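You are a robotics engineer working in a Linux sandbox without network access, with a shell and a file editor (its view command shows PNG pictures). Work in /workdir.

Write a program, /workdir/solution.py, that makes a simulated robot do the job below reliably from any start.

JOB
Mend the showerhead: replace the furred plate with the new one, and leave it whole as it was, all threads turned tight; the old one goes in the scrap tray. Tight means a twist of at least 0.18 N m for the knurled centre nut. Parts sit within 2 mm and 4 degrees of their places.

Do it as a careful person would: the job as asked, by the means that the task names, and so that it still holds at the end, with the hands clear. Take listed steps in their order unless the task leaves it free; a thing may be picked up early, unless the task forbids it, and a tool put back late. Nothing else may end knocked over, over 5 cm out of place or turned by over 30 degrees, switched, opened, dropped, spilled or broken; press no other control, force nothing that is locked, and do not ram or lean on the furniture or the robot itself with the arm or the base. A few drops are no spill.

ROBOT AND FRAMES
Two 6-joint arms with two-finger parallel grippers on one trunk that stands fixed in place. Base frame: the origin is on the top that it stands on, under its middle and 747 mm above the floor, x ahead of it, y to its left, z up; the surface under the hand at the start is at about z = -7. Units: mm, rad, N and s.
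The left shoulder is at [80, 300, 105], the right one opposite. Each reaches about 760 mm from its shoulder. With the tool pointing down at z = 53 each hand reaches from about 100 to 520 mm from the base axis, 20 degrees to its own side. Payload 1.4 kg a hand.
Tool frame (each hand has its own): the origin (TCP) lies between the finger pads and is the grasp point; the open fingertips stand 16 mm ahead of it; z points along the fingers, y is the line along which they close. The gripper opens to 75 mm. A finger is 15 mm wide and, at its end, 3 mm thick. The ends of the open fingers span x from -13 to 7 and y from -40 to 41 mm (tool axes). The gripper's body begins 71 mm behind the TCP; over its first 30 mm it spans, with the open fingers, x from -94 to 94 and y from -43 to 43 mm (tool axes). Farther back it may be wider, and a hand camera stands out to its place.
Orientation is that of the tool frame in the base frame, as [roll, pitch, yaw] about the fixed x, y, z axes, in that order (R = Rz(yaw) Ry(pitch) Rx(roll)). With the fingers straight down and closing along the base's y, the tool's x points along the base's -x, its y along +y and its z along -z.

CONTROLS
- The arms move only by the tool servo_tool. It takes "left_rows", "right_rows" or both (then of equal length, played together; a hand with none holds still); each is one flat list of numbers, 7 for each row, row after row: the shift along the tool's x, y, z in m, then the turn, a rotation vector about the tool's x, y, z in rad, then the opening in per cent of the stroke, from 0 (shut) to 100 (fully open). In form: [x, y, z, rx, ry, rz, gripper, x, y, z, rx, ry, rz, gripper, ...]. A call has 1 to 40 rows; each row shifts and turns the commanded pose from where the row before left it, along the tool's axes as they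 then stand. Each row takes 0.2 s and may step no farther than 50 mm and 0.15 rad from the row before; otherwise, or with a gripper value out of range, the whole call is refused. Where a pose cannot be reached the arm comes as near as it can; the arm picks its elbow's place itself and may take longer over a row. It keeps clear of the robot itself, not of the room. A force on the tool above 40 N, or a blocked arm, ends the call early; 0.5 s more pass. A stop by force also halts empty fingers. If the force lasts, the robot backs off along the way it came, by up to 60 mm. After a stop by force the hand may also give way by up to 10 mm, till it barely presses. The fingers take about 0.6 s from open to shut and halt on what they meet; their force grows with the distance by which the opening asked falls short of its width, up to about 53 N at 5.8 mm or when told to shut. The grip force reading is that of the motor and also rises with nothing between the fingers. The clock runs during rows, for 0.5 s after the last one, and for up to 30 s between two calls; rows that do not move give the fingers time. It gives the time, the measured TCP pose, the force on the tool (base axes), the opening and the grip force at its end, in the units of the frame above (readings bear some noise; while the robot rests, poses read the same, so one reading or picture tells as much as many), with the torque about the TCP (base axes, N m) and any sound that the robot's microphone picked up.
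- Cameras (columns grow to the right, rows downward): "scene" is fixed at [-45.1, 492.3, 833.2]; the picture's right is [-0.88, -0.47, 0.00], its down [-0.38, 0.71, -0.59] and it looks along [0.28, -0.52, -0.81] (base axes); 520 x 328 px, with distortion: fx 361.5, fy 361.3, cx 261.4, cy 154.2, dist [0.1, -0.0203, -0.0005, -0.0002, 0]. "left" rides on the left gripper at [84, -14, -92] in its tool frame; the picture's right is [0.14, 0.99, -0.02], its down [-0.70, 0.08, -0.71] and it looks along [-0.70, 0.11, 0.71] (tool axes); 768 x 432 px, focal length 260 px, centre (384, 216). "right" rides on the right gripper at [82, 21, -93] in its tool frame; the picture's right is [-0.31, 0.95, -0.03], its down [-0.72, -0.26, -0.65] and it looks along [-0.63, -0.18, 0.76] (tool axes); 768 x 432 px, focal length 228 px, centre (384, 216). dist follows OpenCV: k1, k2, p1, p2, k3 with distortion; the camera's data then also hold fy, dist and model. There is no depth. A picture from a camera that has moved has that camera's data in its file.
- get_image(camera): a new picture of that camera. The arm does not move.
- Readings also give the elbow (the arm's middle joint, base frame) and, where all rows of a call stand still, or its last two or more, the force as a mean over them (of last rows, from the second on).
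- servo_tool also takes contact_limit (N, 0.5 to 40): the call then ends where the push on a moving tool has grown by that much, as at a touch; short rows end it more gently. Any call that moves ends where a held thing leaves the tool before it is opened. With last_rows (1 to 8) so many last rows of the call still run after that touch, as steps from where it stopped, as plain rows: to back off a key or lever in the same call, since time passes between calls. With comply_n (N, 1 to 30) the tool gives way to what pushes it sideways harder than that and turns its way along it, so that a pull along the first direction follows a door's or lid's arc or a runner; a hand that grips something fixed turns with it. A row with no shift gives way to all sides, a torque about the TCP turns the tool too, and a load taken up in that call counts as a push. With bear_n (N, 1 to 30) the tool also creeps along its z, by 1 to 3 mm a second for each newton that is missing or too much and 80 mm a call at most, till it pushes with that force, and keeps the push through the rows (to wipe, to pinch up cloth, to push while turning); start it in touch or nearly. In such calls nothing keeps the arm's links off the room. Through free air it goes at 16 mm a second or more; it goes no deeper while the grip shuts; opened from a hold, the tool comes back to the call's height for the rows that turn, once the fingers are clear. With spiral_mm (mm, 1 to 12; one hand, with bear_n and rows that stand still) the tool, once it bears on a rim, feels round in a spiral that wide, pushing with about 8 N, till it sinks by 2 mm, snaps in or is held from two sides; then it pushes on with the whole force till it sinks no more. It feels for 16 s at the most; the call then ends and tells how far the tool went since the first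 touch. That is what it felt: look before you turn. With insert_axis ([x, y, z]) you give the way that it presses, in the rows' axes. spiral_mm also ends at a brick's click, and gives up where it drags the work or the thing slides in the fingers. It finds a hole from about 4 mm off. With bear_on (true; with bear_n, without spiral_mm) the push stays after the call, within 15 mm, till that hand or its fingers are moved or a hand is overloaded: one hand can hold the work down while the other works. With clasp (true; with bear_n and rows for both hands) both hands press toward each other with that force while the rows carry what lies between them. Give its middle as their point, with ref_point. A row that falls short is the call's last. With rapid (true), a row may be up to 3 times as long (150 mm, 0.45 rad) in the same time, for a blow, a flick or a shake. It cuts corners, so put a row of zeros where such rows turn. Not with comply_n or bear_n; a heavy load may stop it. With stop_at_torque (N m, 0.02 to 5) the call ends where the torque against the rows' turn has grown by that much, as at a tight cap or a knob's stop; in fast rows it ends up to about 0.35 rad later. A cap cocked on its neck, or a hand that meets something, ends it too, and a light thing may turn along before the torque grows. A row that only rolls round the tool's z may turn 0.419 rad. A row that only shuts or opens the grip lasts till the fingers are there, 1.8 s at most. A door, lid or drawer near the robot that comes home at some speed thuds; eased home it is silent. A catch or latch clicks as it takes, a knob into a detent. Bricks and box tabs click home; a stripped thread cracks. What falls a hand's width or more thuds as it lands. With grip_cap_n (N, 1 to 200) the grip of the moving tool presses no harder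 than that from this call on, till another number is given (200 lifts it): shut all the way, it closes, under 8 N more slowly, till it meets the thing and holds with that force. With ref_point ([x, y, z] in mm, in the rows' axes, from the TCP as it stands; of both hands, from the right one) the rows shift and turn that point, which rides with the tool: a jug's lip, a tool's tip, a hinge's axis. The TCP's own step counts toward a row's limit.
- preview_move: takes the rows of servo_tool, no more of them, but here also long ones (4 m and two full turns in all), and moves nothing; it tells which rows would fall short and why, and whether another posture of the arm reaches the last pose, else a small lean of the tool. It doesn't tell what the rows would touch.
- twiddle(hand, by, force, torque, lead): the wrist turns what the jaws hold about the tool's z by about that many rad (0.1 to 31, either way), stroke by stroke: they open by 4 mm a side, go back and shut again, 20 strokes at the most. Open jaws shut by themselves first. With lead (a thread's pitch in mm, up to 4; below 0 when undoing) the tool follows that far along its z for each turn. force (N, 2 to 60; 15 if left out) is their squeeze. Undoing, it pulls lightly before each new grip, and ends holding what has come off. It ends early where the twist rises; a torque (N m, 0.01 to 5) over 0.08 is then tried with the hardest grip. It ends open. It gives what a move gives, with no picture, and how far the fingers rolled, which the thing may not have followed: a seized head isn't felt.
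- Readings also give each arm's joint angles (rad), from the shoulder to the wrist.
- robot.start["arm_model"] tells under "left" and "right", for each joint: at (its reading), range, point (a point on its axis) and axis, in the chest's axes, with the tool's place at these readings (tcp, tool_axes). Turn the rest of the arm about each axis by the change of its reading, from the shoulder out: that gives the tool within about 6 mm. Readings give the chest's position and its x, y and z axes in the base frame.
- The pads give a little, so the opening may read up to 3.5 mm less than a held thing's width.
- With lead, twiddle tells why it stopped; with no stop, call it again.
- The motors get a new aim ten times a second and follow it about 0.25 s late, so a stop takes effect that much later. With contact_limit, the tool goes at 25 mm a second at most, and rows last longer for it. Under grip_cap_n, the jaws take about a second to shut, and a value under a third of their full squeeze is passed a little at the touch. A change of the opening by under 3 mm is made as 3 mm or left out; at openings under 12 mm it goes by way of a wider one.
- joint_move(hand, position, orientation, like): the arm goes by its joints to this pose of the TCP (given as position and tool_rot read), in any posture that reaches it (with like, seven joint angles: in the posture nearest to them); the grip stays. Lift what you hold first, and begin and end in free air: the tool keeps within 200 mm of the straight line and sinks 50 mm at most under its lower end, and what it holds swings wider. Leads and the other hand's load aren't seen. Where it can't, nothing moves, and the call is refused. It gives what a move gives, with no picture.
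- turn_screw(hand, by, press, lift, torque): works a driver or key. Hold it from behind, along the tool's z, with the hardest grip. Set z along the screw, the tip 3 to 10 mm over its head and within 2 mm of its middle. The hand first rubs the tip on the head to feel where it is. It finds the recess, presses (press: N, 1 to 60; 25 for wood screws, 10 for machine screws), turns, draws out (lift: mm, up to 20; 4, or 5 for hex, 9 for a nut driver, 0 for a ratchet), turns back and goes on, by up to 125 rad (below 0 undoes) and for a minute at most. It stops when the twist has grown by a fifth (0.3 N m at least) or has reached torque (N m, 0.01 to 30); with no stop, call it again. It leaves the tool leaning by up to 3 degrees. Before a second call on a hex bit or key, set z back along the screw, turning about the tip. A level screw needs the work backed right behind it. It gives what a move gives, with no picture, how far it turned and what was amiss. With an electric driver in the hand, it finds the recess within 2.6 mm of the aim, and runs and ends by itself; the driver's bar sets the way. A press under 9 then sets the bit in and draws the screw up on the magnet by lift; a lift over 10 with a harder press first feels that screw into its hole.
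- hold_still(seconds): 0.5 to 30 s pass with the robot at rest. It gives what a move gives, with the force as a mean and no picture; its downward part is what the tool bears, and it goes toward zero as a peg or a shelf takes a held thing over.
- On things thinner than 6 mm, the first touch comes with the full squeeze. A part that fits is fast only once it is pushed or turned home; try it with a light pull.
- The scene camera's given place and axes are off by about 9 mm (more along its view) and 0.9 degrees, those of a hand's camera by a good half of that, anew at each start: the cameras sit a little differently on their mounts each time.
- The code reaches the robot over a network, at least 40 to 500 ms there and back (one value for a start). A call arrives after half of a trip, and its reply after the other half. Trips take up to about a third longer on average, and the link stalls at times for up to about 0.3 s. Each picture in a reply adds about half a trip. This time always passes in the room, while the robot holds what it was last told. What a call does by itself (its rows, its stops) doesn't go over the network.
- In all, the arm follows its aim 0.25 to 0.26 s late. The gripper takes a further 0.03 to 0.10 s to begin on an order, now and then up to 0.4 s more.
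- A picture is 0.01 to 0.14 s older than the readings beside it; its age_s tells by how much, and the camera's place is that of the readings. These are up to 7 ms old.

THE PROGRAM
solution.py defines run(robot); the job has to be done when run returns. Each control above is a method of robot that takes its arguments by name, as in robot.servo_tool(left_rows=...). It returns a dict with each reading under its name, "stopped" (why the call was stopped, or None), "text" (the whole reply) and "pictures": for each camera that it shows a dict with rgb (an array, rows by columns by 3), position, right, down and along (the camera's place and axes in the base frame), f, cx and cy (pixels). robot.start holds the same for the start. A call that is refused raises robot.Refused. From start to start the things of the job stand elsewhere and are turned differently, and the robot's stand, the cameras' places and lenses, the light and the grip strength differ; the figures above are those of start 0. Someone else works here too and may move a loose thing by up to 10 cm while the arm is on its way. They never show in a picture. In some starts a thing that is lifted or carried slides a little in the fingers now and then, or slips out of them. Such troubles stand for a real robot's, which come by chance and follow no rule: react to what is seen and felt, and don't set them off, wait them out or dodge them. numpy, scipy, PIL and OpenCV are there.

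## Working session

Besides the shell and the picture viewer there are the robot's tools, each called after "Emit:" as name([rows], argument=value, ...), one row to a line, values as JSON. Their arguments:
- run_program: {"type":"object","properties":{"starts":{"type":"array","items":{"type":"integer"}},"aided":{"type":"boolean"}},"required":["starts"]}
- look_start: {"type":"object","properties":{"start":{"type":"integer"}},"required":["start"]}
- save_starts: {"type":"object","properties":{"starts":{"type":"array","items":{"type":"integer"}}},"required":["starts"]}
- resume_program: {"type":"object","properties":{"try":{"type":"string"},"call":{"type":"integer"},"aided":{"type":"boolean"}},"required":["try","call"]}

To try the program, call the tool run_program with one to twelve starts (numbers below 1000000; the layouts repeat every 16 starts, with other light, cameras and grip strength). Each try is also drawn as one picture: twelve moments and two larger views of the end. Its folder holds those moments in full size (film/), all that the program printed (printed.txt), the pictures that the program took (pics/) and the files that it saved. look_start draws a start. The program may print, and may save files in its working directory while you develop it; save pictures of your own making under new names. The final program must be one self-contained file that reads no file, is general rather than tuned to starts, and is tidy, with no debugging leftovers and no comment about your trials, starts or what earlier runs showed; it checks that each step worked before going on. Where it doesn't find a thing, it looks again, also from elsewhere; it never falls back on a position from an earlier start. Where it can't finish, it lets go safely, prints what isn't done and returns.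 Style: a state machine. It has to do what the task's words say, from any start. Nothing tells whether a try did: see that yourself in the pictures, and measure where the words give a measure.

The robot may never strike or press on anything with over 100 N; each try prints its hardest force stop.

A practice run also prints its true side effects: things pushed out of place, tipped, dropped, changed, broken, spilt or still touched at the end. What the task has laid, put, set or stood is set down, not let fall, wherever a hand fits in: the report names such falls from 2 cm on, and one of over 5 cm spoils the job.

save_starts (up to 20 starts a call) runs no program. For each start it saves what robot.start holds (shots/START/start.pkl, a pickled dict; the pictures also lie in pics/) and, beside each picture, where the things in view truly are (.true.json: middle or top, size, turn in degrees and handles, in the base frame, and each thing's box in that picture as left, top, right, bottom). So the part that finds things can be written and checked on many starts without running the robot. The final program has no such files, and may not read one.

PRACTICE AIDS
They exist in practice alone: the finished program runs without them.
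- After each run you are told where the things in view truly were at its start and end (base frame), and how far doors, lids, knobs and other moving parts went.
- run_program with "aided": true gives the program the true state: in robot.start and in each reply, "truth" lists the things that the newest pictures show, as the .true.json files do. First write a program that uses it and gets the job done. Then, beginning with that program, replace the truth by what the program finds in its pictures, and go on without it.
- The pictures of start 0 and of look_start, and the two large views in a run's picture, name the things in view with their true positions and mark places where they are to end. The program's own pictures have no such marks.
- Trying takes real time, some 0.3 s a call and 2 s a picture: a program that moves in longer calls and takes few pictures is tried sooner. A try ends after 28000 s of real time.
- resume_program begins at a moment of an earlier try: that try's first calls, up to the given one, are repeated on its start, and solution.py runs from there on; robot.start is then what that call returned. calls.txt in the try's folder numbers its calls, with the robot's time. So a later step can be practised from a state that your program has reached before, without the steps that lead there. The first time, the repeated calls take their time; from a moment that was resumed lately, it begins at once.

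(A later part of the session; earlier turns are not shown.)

Emit:
run_program(starts=[700000,700001,700002,700003,700004,700005,700006,700007,700008,700009,700010,700011])

```text
start 700000: the program ran to its end; ended at 915 s after 511 calls; force stops 0; side effects: none; picture: runs/043_start700000/film.png
truly, at the start (base frame, mm): new plate middle [214.0, 308.0, 3.0], turned -82.0 degrees; knurled centre nut middle [253.0, 119.0, 77.0], turned -91.0 degrees; furred plate middle [253.0, 119.0, 58.0], turned -83.0 degrees; scrap tray top [239.0, -238.0, -3.0], turned -117.0 degrees; scrap tray middle [239.0, -238.0, 5.0], turned -117.0 degrees; polishing cloth middle [657.0, -396.0, 3.0], turned -89.0 degrees; leaflet middle [548.0, 10.0, 136.0], turned -92.0 degrees; cream cleaner middle [496.0, 650.0, 95.0], turned -58.0 degrees; cream cleaner flip lid middle [496.0, 650.0, 202.0], turned to -0.0 degrees (shut 0.0, open 150.0)
truly, at the end (base frame, mm): new plate middle [254.0, 119.0, 58.0], turned -81.0 degrees; knurled centre nut middle [253.0, 119.0, 76.0], turned -63.0 degrees; furred plate middle [237.0, -242.0, 7.0], turned 133.0 degrees; scrap tray top [239.0, -238.0, -3.0], turned -117.0 degrees; scrap tray middle [239.0, -238.0, 5.0], turned -117.0 degrees; cream cleaner flip lid middle [496.0, 650.0, 202.0], turned to -0.0 degrees (shut 0.0, open 150.0); cream cleaner middle [496.0, 650.0, 95.0], turned -58.0 degrees
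truly, parts that move: cream cleaner flip lid turns from 0 (shut) to 150 (open) degrees: -0 at the start, -0 to -0 on the way, -0 at the end
The showerhead is mended.

start 700001: the program ran to its end; ended at 709 s after 428 calls; force stops 0; side effects: none; picture: runs/043_start700001/film.png
truly, at the start (base frame, mm): new plate middle [252.0, 413.0, 8.0], turned 167.0 degrees; knurled centre nut middle [290.0, 218.0, 83.0], turned -159.0 degrees; furred plate middle [290.0, 218.0, 64.0], turned -76.0 degrees; scrap tray top [393.0, -83.0, 2.0], turned -96.0 degrees; scrap tray middle [393.0, -83.0, 11.0], turned -96.0 degrees; cream cleaner middle [496.0, 795.0, 96.0], turned -105.0 degrees; cream cleaner flip lid middle [495.0, 795.0, 198.0], turned to -0.0 degrees (shut 0.0, open 150.0); polishing cloth middle [759.0, -240.0, 8.0], turned -82.0 degrees
truly, at the end (base frame, mm): new plate middle [291.0, 218.0, 64.0], turned -163.0 degrees; knurled centre nut middle [290.0, 218.0, 82.0], turned -44.0 degrees; furred plate middle [394.0, -88.0, 12.0], turned 118.0 degrees; scrap tray top [393.0, -83.0, 2.0], turned -96.0 degrees; scrap tray middle [393.0, -83.0, 11.0], turned -96.0 degrees
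truly, parts that move: cream cleaner flip lid turns from 0 (shut) to 150 (open) degrees: -0 at the start, -0 to -0 on the way, -0 at the end
The showerhead is mended.

start 700002: the program ran to its end; ended at 855 s after 460 calls; force stops 0; side effects: none; picture: runs/043_start700002/film.png
truly, at the start (base frame, mm): new plate middle [307.0, 363.0, 2.0], turned -75.0 degrees; knurled centre nut middle [260.0, 147.0, 72.0], turned 144.0 degrees; furred plate middle [260.0, 147.0, 55.0], turned -89.0 degrees; scrap tray top [259.0, -210.0, -3.0], turned -70.0 degrees; scrap tray middle [259.0, -210.0, 5.0], turned -70.0 degrees; polishing cloth middle [606.0, -404.0, 3.0], turned -95.0 degrees; leaflet middle [497.0, -10.0, 118.0], turned -103.0 degrees; cream cleaner middle [633.0, 585.0, 88.0], turned -86.0 degrees
truly, at the end (base frame, mm): new plate middle [259.0, 148.0, 55.0], turned -46.0 degrees; knurled centre nut middle [260.0, 147.0, 72.0], turned 46.0 degrees; furred plate middle [258.0, -213.0, 6.0], turned 93.0 degrees; scrap tray top [259.0, -210.0, -3.0], turned -70.0 degrees; scrap tray middle [259.0, -210.0, 5.0], turned -70.0 degrees; polishing cloth middle [606.0, -404.0, 3.0], turned -95.0 degrees
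Trouble while taking the nut: the nut is not where it was.
Trouble while taking the nut: the nut does not lie as it was last seen.
The showerhead is mended.

start 700003: the program ran to its end; ended at 796 s after 451 calls; force stops 0; side effects: none; picture: runs/043_start700003/film.png
truly, at the start (base frame, mm): new plate middle [294.0, 317.0, 3.0], turned -78.0 degrees; knurled centre nut middle [272.0, 139.0, 78.0], turned 16.0 degrees; furred plate middle [272.0, 139.0, 59.0], turned -96.0 degrees; scrap tray top [287.0, -231.0, -3.0], turned -89.0 degrees; leaflet middle [512.0, 188.0, 126.0], turned -91.0 degrees; scrap tray middle [287.0, -231.0, 6.0], turned -89.0 degrees; polishing cloth middle [554.0, -451.0, 3.0], turned -102.0 degrees; cream cleaner middle [627.0, 580.0, 102.0], turned -34.0 degrees
truly, at the end (base frame, mm): new plate middle [272.0, 139.0, 59.0], turned -38.0 degrees; knurled centre nut middle [272.0, 139.0, 76.0], turned 52.0 degrees; furred plate middle [284.0, -236.0, 7.0], turned 79.0 degrees; scrap tray top [287.0, -231.0, -3.0], turned -89.0 degrees; scrap tray middle [287.0, -231.0, 6.0], turned -89.0 degrees; polishing cloth middle [554.0, -451.0, 3.0], turned -102.0 degrees; leaflet middle [512.0, 188.0, 126.0], turned -91.0 degrees; cream cleaner flip lid middle [626.0, 580.0, 216.0], turned to -0.0 degrees (shut 0.0, open 150.0); cream cleaner middle [627.0, 580.0, 102.0], turned -34.0 degrees
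truly, parts that move: cream cleaner flip lid turns from 0 (shut) to 150 (open) degrees: -0 at the start, -0 to -0 on the way, -0 at the end
The showerhead is mended.

start 700004: the program ran to its end; ended at 929 s after 524 calls; force stops 0; side effects: none; picture: runs/043_start700004/film.png
truly, at the start (base frame, mm): new plate middle [208.0, 326.0, 2.0], turned -18.0 degrees; knurled centre nut middle [398.0, 218.0, 78.0], turned -105.0 degrees; furred plate middle [398.0, 218.0, 59.0], turned -105.0 degrees; scrap tray top [232.0, -110.0, -4.0], turned -114.0 degrees; polishing cloth middle [585.0, -412.0, 2.0], turned -111.0 degrees; scrap tray middle [232.0, -110.0, 5.0], turned -114.0 degrees; leaflet middle [624.0, 19.0, 128.0], turned -99.0 degrees
truly, at the end (base frame, mm): new plate middle [397.0, 218.0, 59.0], turned 106.0 degrees; knurled centre nut middle [398.0, 218.0, 78.0], turned -34.0 degrees; furred plate middle [229.0, -126.0, 6.0], turned 49.0 degrees; scrap tray top [232.0, -110.0, -4.0], turned -114.0 degrees; scrap tray middle [232.0, -110.0, 5.0], turned -114.0 degrees; polishing cloth middle [585.0, -412.0, 2.0], turned -111.0 degrees
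The showerhead is mended.

start 700005: the program ran to its end; ended at 824 s after 516 calls; force stops 0; side effects: none; picture: runs/043_start700005/film.png
truly, at the start (base frame, mm): new plate middle [277.0, 281.0, 9.0], turned 68.0 degrees; knurled centre nut middle [351.0, 75.0, 81.0], turned -153.0 degrees; furred plate middle [351.0, 75.0, 62.0], turned -82.0 degrees; scrap tray top [345.0, -284.0, 4.0], turned -105.0 degrees; scrap tray middle [345.0, -284.0, 13.0], turned -105.0 degrees; leaflet middle [558.0, 146.0, 124.0], turned -85.0 degrees; polishing cloth middle [761.0, -432.0, 10.0], turned -88.0 degrees; cream cleaner middle [662.0, 641.0, 98.0], turned -86.0 degrees
truly, at the end (base frame, mm): new plate middle [351.0, 75.0, 62.0], turned 111.0 degrees; knurled centre nut middle [351.0, 75.0, 79.0], turned -18.0 degrees; furred plate middle [341.0, -284.0, 13.0], turned 107.0 degrees; scrap tray top [345.0, -284.0, 4.0], turned -105.0 degrees; scrap tray middle [345.0, -284.0, 13.0], turned -105.0 degrees; leaflet middle [558.0, 146.0, 124.0], turned -85.0 degrees
Trouble while seating the new plate: the new plate slipped out of the fingers.
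Trouble while seating the new plate: the new plate slipped out of the fingers.
The showerhead is mended.

start 700006: the program ran to its end; ended at 789 s after 498 calls; force stops 0; side effects: none; picture: runs/043_start700006/film.png
truly, at the start (base frame, mm): new plate middle [299.0, 199.0, 2.0], turned 103.0 degrees; knurled centre nut middle [238.0, 51.0, 83.0], turned -53.0 degrees; furred plate middle [238.0, 51.0, 61.0], turned -87.0 degrees; scrap tray top [226.0, -292.0, -5.0], turned -98.0 degrees; leaflet middle [505.0, -125.0, 122.0], turned -90.0 degrees; scrap tray middle [226.0, -292.0, 3.0], turned -98.0 degrees; polishing cloth middle [606.0, -496.0, 1.0], turned -93.0 degrees; cream cleaner middle [549.0, 577.0, 87.0], turned -102.0 degrees
truly, at the end (base frame, mm): new plate middle [238.0, 51.0, 61.0], turned 148.0 degrees; knurled centre nut middle [238.0, 51.0, 80.0], turned -42.0 degrees; furred plate middle [225.0, -292.0, 5.0], turned 53.0 degrees; scrap tray top [226.0, -292.0, -5.0], turned -98.0 degrees; scrap tray middle [226.0, -292.0, 3.0], turned -98.0 degrees; cream cleaner middle [549.0, 577.0, 87.0], turned -102.0 degrees; leaflet middle [505.0, -125.0, 122.0], turned -90.0 degrees; polishing cloth middle [606.0, -496.0, 1.0], turned -93.0 degrees
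truly, parts that move: cream cleaner flip lid turns from 0 (shut) to 150 (open) degrees: -0 at the start, -0 to -0 on the way, -0 at the end
Trouble while taking the new plate: the new plate does not lie as it was last seen.
Trouble while seating the new plate: the new plate slipped out of the fingers.
The showerhead is mended.

start 700007: the program ran to its end; ended at 796 s after 455 calls; force stops 0; side effects: none; picture: runs/043_start700007/film.png
truly, at the start (base frame, mm): new plate middle [455.0, 245.0, 2.0], turned 50.0 degrees; knurled centre nut middle [375.0, 77.0, 79.0], turned 105.0 degrees; furred plate middle [375.0, 77.0, 60.0], turned -101.0 degrees; scrap tray middle [264.0, -308.0, 3.0], turned -122.0 degrees; leaflet middle [652.0, -137.0, 131.0], turned -104.0 degrees; polishing cloth middle [604.0, -539.0, 1.0], turned -107.0 degrees; cream cleaner middle [767.0, 459.0, 94.0], turned -106.0 degrees; cream cleaner flip lid middle [767.0, 459.0, 201.0], turned to -0.0 degrees (shut 0.0, open 150.0)
truly, at the end (base frame, mm): new plate middle [374.0, 78.0, 60.0], turned 104.0 degrees; knurled centre nut middle [375.0, 77.0, 79.0], turned -21.0 degrees; furred plate middle [260.0, -311.0, 5.0], turned 103.0 degrees; scrap tray top [264.0, -308.0, -5.0], turned -122.0 degrees; scrap tray middle [264.0, -308.0, 3.0], turned -122.0 degrees; polishing cloth middle [604.0, -539.0, 1.0], turned -107.0 degrees
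truly, parts that move: cream cleaner flip lid turns from 0 (shut) to 150 (open) degrees: -0 at the start, -0 to -0 on the way, -0 at the end
Trouble while taking the furred plate: the furred plate does not lie as it was last seen.
The showerhead is mended.

start 700008: the program ran to its end; ended at 928 s after 460 calls; force stops 0; side effects: none; picture: runs/043_start700008/film.png
truly, at the start (base frame, mm): new plate middle [305.0, 233.0, 1.0], turned -109.0 degrees; knurled centre nut middle [332.0, 44.0, 71.0], turned 135.0 degrees; furred plate middle [332.0, 44.0, 53.0], turned -80.0 degrees; scrap tray top [370.0, -342.0, -4.0], turned -49.0 degrees; scrap tray middle [370.0, -342.0, 4.0], turned -49.0 degrees; cream cleaner middle [547.0, 596.0, 92.0], turned -91.0 degrees; leaflet middle [602.0, -21.0, 115.0], turned -66.0 degrees; polishing cloth middle [760.0, -445.0, 2.0], turned -86.0 degrees
truly, at the end (base frame, mm): new plate middle [332.0, 45.0, 53.0], turned -59.0 degrees; knurled centre nut middle [332.0, 44.0, 70.0], turned -66.0 degrees; furred plate middle [364.0, -343.0, 5.0], turned 96.0 degrees; scrap tray top [370.0, -342.0, -4.0], turned -49.0 degrees; scrap tray middle [370.0, -342.0, 4.0], turned -49.0 degrees
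truly, parts that move: cream cleaner flip lid turns from 0 (shut) to 150 (open) degrees: -0 at the start, -0 to -0 on the way, -0 at the end
Trouble while starting the nut on its thread: the nut slipped out of the fingers.
The showerhead is mended.

start 700009: the program ran to its end; ended at 794 s after 502 calls; force stops 0; side effects: none; picture: runs/043_start700009/film.png
truly, at the start (base frame, mm): new plate middle [165.0, -6.0, 2.0], turned 7.0 degrees; knurled centre nut middle [299.0, 79.0, 83.0], turned -107.0 degrees; furred plate middle [299.0, 79.0, 62.0], turned -75.0 degrees; scrap tray top [340.0, -311.0, -4.0], turned -75.0 degrees; scrap tray middle [340.0, -311.0, 4.0], turned -75.0 degrees; leaflet middle [561.0, 42.0, 120.0], turned -69.0 degrees; cream cleaner middle [479.0, 594.0, 89.0], turned -41.0 degrees; polishing cloth middle [771.0, -382.0, 2.0], turned -81.0 degrees
truly, at the end (base frame, mm): new plate middle [298.0, 80.0, 62.0], turned 116.0 degrees; knurled centre nut middle [299.0, 79.0, 82.0], turned 24.0 degrees; furred plate middle [338.0, -312.0, 6.0], turned 156.0 degrees; scrap tray top [340.0, -311.0, -4.0], turned -75.0 degrees; scrap tray middle [340.0, -311.0, 4.0], turned -75.0 degrees; cream cleaner middle [479.0, 594.0, 89.0], turned -41.0 degrees
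truly, parts that move: cream cleaner flip lid turns from 0 (shut) to 150 (open) degrees: -0 at the start, -0 to -0 on the way, -0 at the end
Trouble while taking the furred plate: the furred plate does not lie as it was last seen.
The showerhead is mended.

start 700010: the program ran to its end; ended at 842 s after 501 calls; force stops 0; side effects: none; picture: runs/043_start700010/film.png
truly, at the start (base frame, mm): new plate middle [149.0, 156.0, 4.0], turned -71.0 degrees; knurled centre nut middle [339.0, 22.0, 80.0], turned -115.0 degrees; furred plate middle [339.0, 22.0, 60.0], turned -93.0 degrees; scrap tray top [324.0, -347.0, -2.0], turned -118.0 degrees; scrap tray middle [324.0, -347.0, 6.0], turned -118.0 degrees; leaflet middle [574.0, 7.0, 136.0], turned -94.0 degrees; polishing cloth middle [652.0, -553.0, 4.0], turned -99.0 degrees; cream cleaner middle [708.0, 551.0, 99.0], turned -24.0 degrees
truly, at the end (base frame, mm): new plate middle [339.0, 23.0, 60.0], turned -13.0 degrees; knurled centre nut middle [339.0, 22.0, 78.0], turned -60.0 degrees; furred plate middle [322.0, -350.0, 8.0], turned 86.0 degrees; scrap tray top [324.0, -347.0, -2.0], turned -118.0 degrees; scrap tray middle [324.0, -347.0, 6.0], turned -118.0 degrees
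The showerhead is mended.

start 700011: the program ran to its end; ended at 933 s after 464 calls; force stops 0; side effects: none; picture: runs/043_start700011/film.png
truly, at the start (base frame, mm): new plate middle [250.0, 211.0, 2.0], turned -3.0 degrees; knurled centre nut middle [371.0, 72.0, 73.0], turned 90.0 degrees; furred plate middle [371.0, 72.0, 55.0], turned -100.0 degrees; scrap tray middle [264.0, -253.0, 6.0], turned -126.0 degrees; leaflet middle [580.0, -28.0, 130.0], turned -104.0 degrees; polishing cloth middle [614.0, -533.0, 3.0], turned -106.0 degrees
truly, at the end (base frame, mm): new plate middle [371.0, 72.0, 55.0], turned 66.0 degrees; knurled centre nut middle [371.0, 72.0, 72.0], turned -27.0 degrees; furred plate middle [263.0, -254.0, 6.0], turned 91.0 degrees; scrap tray middle [264.0, -253.0, 6.0], turned -126.0 degrees; polishing cloth middle [614.0, -533.0, 3.0], turned -106.0 degrees
The showerhead is mended.
```

```bash
cd /workdir; cmp solution.py dev/solution_v4_final.py && echo same; ls runs/043_start700008; tail -22 runs/043_start700008/calls.txt | cut -c1-170
```

```text
same
calls.txt
film
film.png
pics
printed.txt
solution.py
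439 893.4 s servo_tool
440 893.9 s get_image
441 895.6 s servo_tool
442 898.0 s servo_tool
443 899.2 s servo_tool
444 900.3 s servo_tool
445 902.5 s servo_tool
446 903.7 s servo_tool
447 904.9 s servo_tool
448 906.0 s servo_tool
449 907.3 s servo_tool
450 908.4 s servo_tool
451 909.8 s servo_tool
452 911.8 s servo_tool
453 913.3 s servo_tool
454 913.7 s get_image
455 918.3 s servo_tool
456 918.9 s preview_move
457 921.7 s servo_tool
458 922.2 s get_image
459 924.6 s servo_tool
460 927.4 s servo_tool
```

View /workdir/runs/043_start700008/film.png

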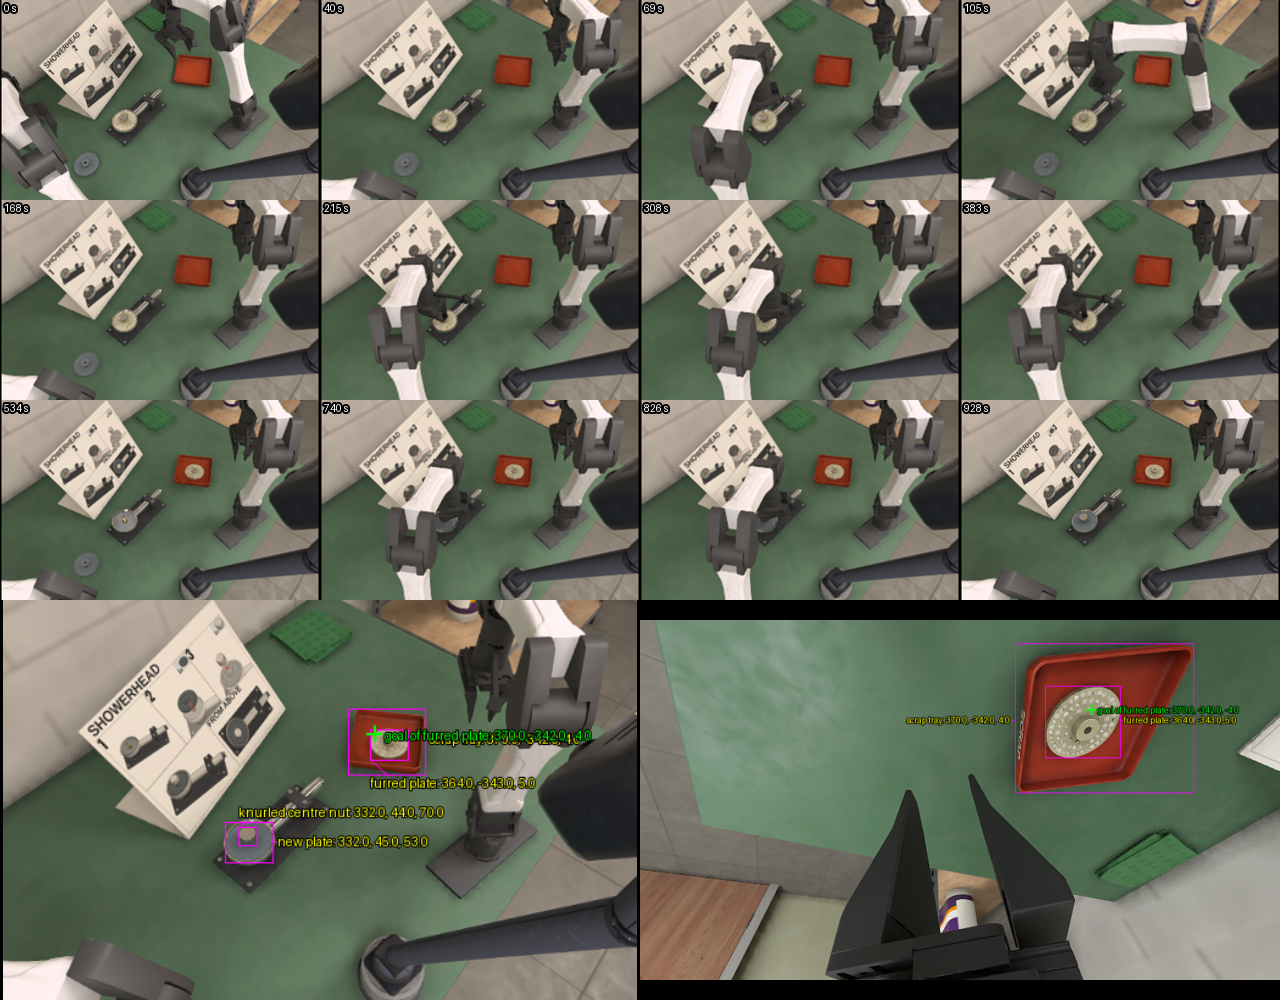

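Emit:
run_program(starts=[700012,700013,700014,700015])

```text
start 700012: the program ran to its end; ended at 944 s after 508 calls; force stops 0; side effects: none; picture: runs/044_start700012/film.png
truly, at the start (base frame, mm): new plate middle [235.0, -196.0, 5.0], turned -87.0 degrees; knurled centre nut middle [347.0, 77.0, 84.0], turned -122.0 degrees; furred plate middle [347.0, 77.0, 64.0], turned -102.0 degrees; scrap tray top [391.0, 362.0, -2.0], turned -109.0 degrees; scrap tray middle [391.0, 362.0, 8.0], turned -109.0 degrees; leaflet middle [564.0, -152.0, 124.0], turned -83.0 degrees; polishing cloth middle [559.0, -547.0, 4.0], turned -108.0 degrees; cream cleaner middle [795.0, 434.0, 99.0], turned -86.0 degrees; cream cleaner flip lid middle [795.0, 434.0, 209.0], turned to -0.0 degrees (shut 0.0, open 150.0)
truly, at the end (base frame, mm): new plate middle [347.0, 78.0, 64.0], turned 68.0 degrees; knurled centre nut middle [347.0, 77.0, 83.0], turned -50.0 degrees; furred plate middle [390.0, 364.0, 9.0], turned -134.0 degrees; scrap tray top [391.0, 362.0, -2.0], turned -109.0 degrees; scrap tray middle [391.0, 362.0, 8.0], turned -109.0 degrees; polishing cloth middle [559.0, -547.0, 4.0], turned -108.0 degrees
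truly, parts that move: cream cleaner flip lid turns from 0 (shut) to 150 (open) degrees: -0 at the start, -0 to -0 on the way, -0 at the end
The showerhead is mended.

start 700013: the program ran to its end; ended at 821 s after 424 calls; force stops 0; side effects: none; picture: runs/044_start700013/film.png
truly, at the start (base frame, mm): new plate middle [299.0, 190.0, 8.0], turned 25.0 degrees; knurled centre nut middle [360.0, 25.0, 82.0], turned 74.0 degrees; furred plate middle [360.0, 25.0, 62.0], turned -94.0 degrees; scrap tray top [358.0, -305.0, 2.0], turned -88.0 degrees; scrap tray middle [358.0, -305.0, 11.0], turned -88.0 degrees; leaflet middle [660.0, 4.0, 131.0], turned -82.0 degrees; polishing cloth middle [663.0, -554.0, 8.0], turned -100.0 degrees
truly, at the end (base frame, mm): new plate middle [360.0, 26.0, 62.0], turned 88.0 degrees; knurled centre nut middle [360.0, 25.0, 80.0], turned -90.0 degrees; furred plate middle [379.0, -314.0, 12.0], turned 93.0 degrees; scrap tray top [358.0, -305.0, 2.0], turned -88.0 degrees; scrap tray middle [358.0, -305.0, 11.0], turned -88.0 degrees
The showerhead is mended.

start 700014: the program ran to its end; ended at 805 s after 467 calls; force stops 0; side effects: none; picture: runs/044_start700014/film.png
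truly, at the start (base frame, mm): new plate middle [284.0, 190.0, 4.0], turned 28.0 degrees; knurled centre nut middle [323.0, 28.0, 78.0], turned -92.0 degrees; furred plate middle [323.0, 28.0, 59.0], turned -104.0 degrees; scrap tray top [268.0, -300.0, -2.0], turned -68.0 degrees; scrap tray middle [268.0, -300.0, 6.0], turned -68.0 degrees; polishing cloth middle [518.0, -597.0, 4.0], turned -110.0 degrees; leaflet middle [599.0, -11.0, 132.0], turned -104.0 degrees; cream cleaner middle [729.0, 437.0, 98.0], turned -131.0 degrees
truly, at the end (base frame, mm): new plate middle [323.0, 29.0, 59.0], turned 89.0 degrees; knurled centre nut middle [323.0, 28.0, 77.0], turned -95.0 degrees; furred plate middle [265.0, -301.0, 8.0], turned 71.0 degrees; scrap tray top [268.0, -300.0, -2.0], turned -68.0 degrees; scrap tray middle [268.0, -300.0, 6.0], turned -68.0 degrees; polishing cloth middle [518.0, -597.0, 4.0], turned -110.0 degrees
The showerhead is mended.

start 700015: the program ran to its end; ended at 739 s after 463 calls; force stops 0; side effects: none; picture: runs/044_start700015/film.png
truly, at the start (base frame, mm): new plate middle [199.0, 216.0, 8.0], turned 71.0 degrees; knurled centre nut middle [351.0, 128.0, 78.0], turned -89.0 degrees; furred plate middle [351.0, 128.0, 61.0], turned -89.0 degrees; scrap tray top [375.0, -232.0, 3.0], turned -116.0 degrees; scrap tray middle [375.0, -232.0, 12.0], turned -116.0 degrees; leaflet middle [604.0, 102.0, 128.0], turned -79.0 degrees; polishing cloth middle [704.0, -419.0, 9.0], turned -95.0 degrees
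truly, at the end (base frame, mm): new plate middle [350.0, 129.0, 61.0], turned 118.0 degrees; knurled centre nut middle [351.0, 128.0, 78.0], turned -1.0 degrees; furred plate middle [375.0, -234.0, 12.0], turned 98.0 degrees; scrap tray top [375.0, -232.0, 3.0], turned -116.0 degrees; scrap tray middle [375.0, -232.0, 12.0], turned -116.0 degrees
truly, parts that move: cream cleaner flip lid turns from 0 (shut) to 150 (open) degrees: -0 at the start, -0 to -0 on the way, -0 at the end
The showerhead is mended.
```

```bash
cd /workdir && cmp solution.py runs/044_start700015/solution.py && cmp solution.py runs/043_start700000/solution.py && echo "same file as tried"; grep -c -E 'note\(|DBG|pickle|truth' solution.py; grep -l "is mended" runs/04[34]_*/printed.txt | wc -l; grep Trouble runs/04[34]_*/printed.txt | cut -c6-150
```

```text
same file as tried
0
16
043_start700002/printed.txt:Trouble while taking the nut: the nut is not where it was.
043_start700002/printed.txt:Trouble while taking the nut: the nut does not lie as it was last seen.
043_start700005/printed.txt:Trouble while seating the new plate: the new plate slipped out of the fingers.
043_start700005/printed.txt:Trouble while seating the new plate: the new plate slipped out of the fingers.
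043_start700006/printed.txt:Trouble while taking the new plate: the new plate does not lie as it was last seen.
043_start700006/printed.txt:Trouble while seating the new plate: the new plate slipped out of the fingers.
043_start700007/printed.txt:Trouble while taking the furred plate: the furred plate does not lie as it was last seen.
043_start700008/printed.txt:Trouble while starting the nut on its thread: the nut slipped out of the fingers.
043_start700009/printed.txt:Trouble while taking the furred plate: the furred plate does not lie as it was last seen.
```

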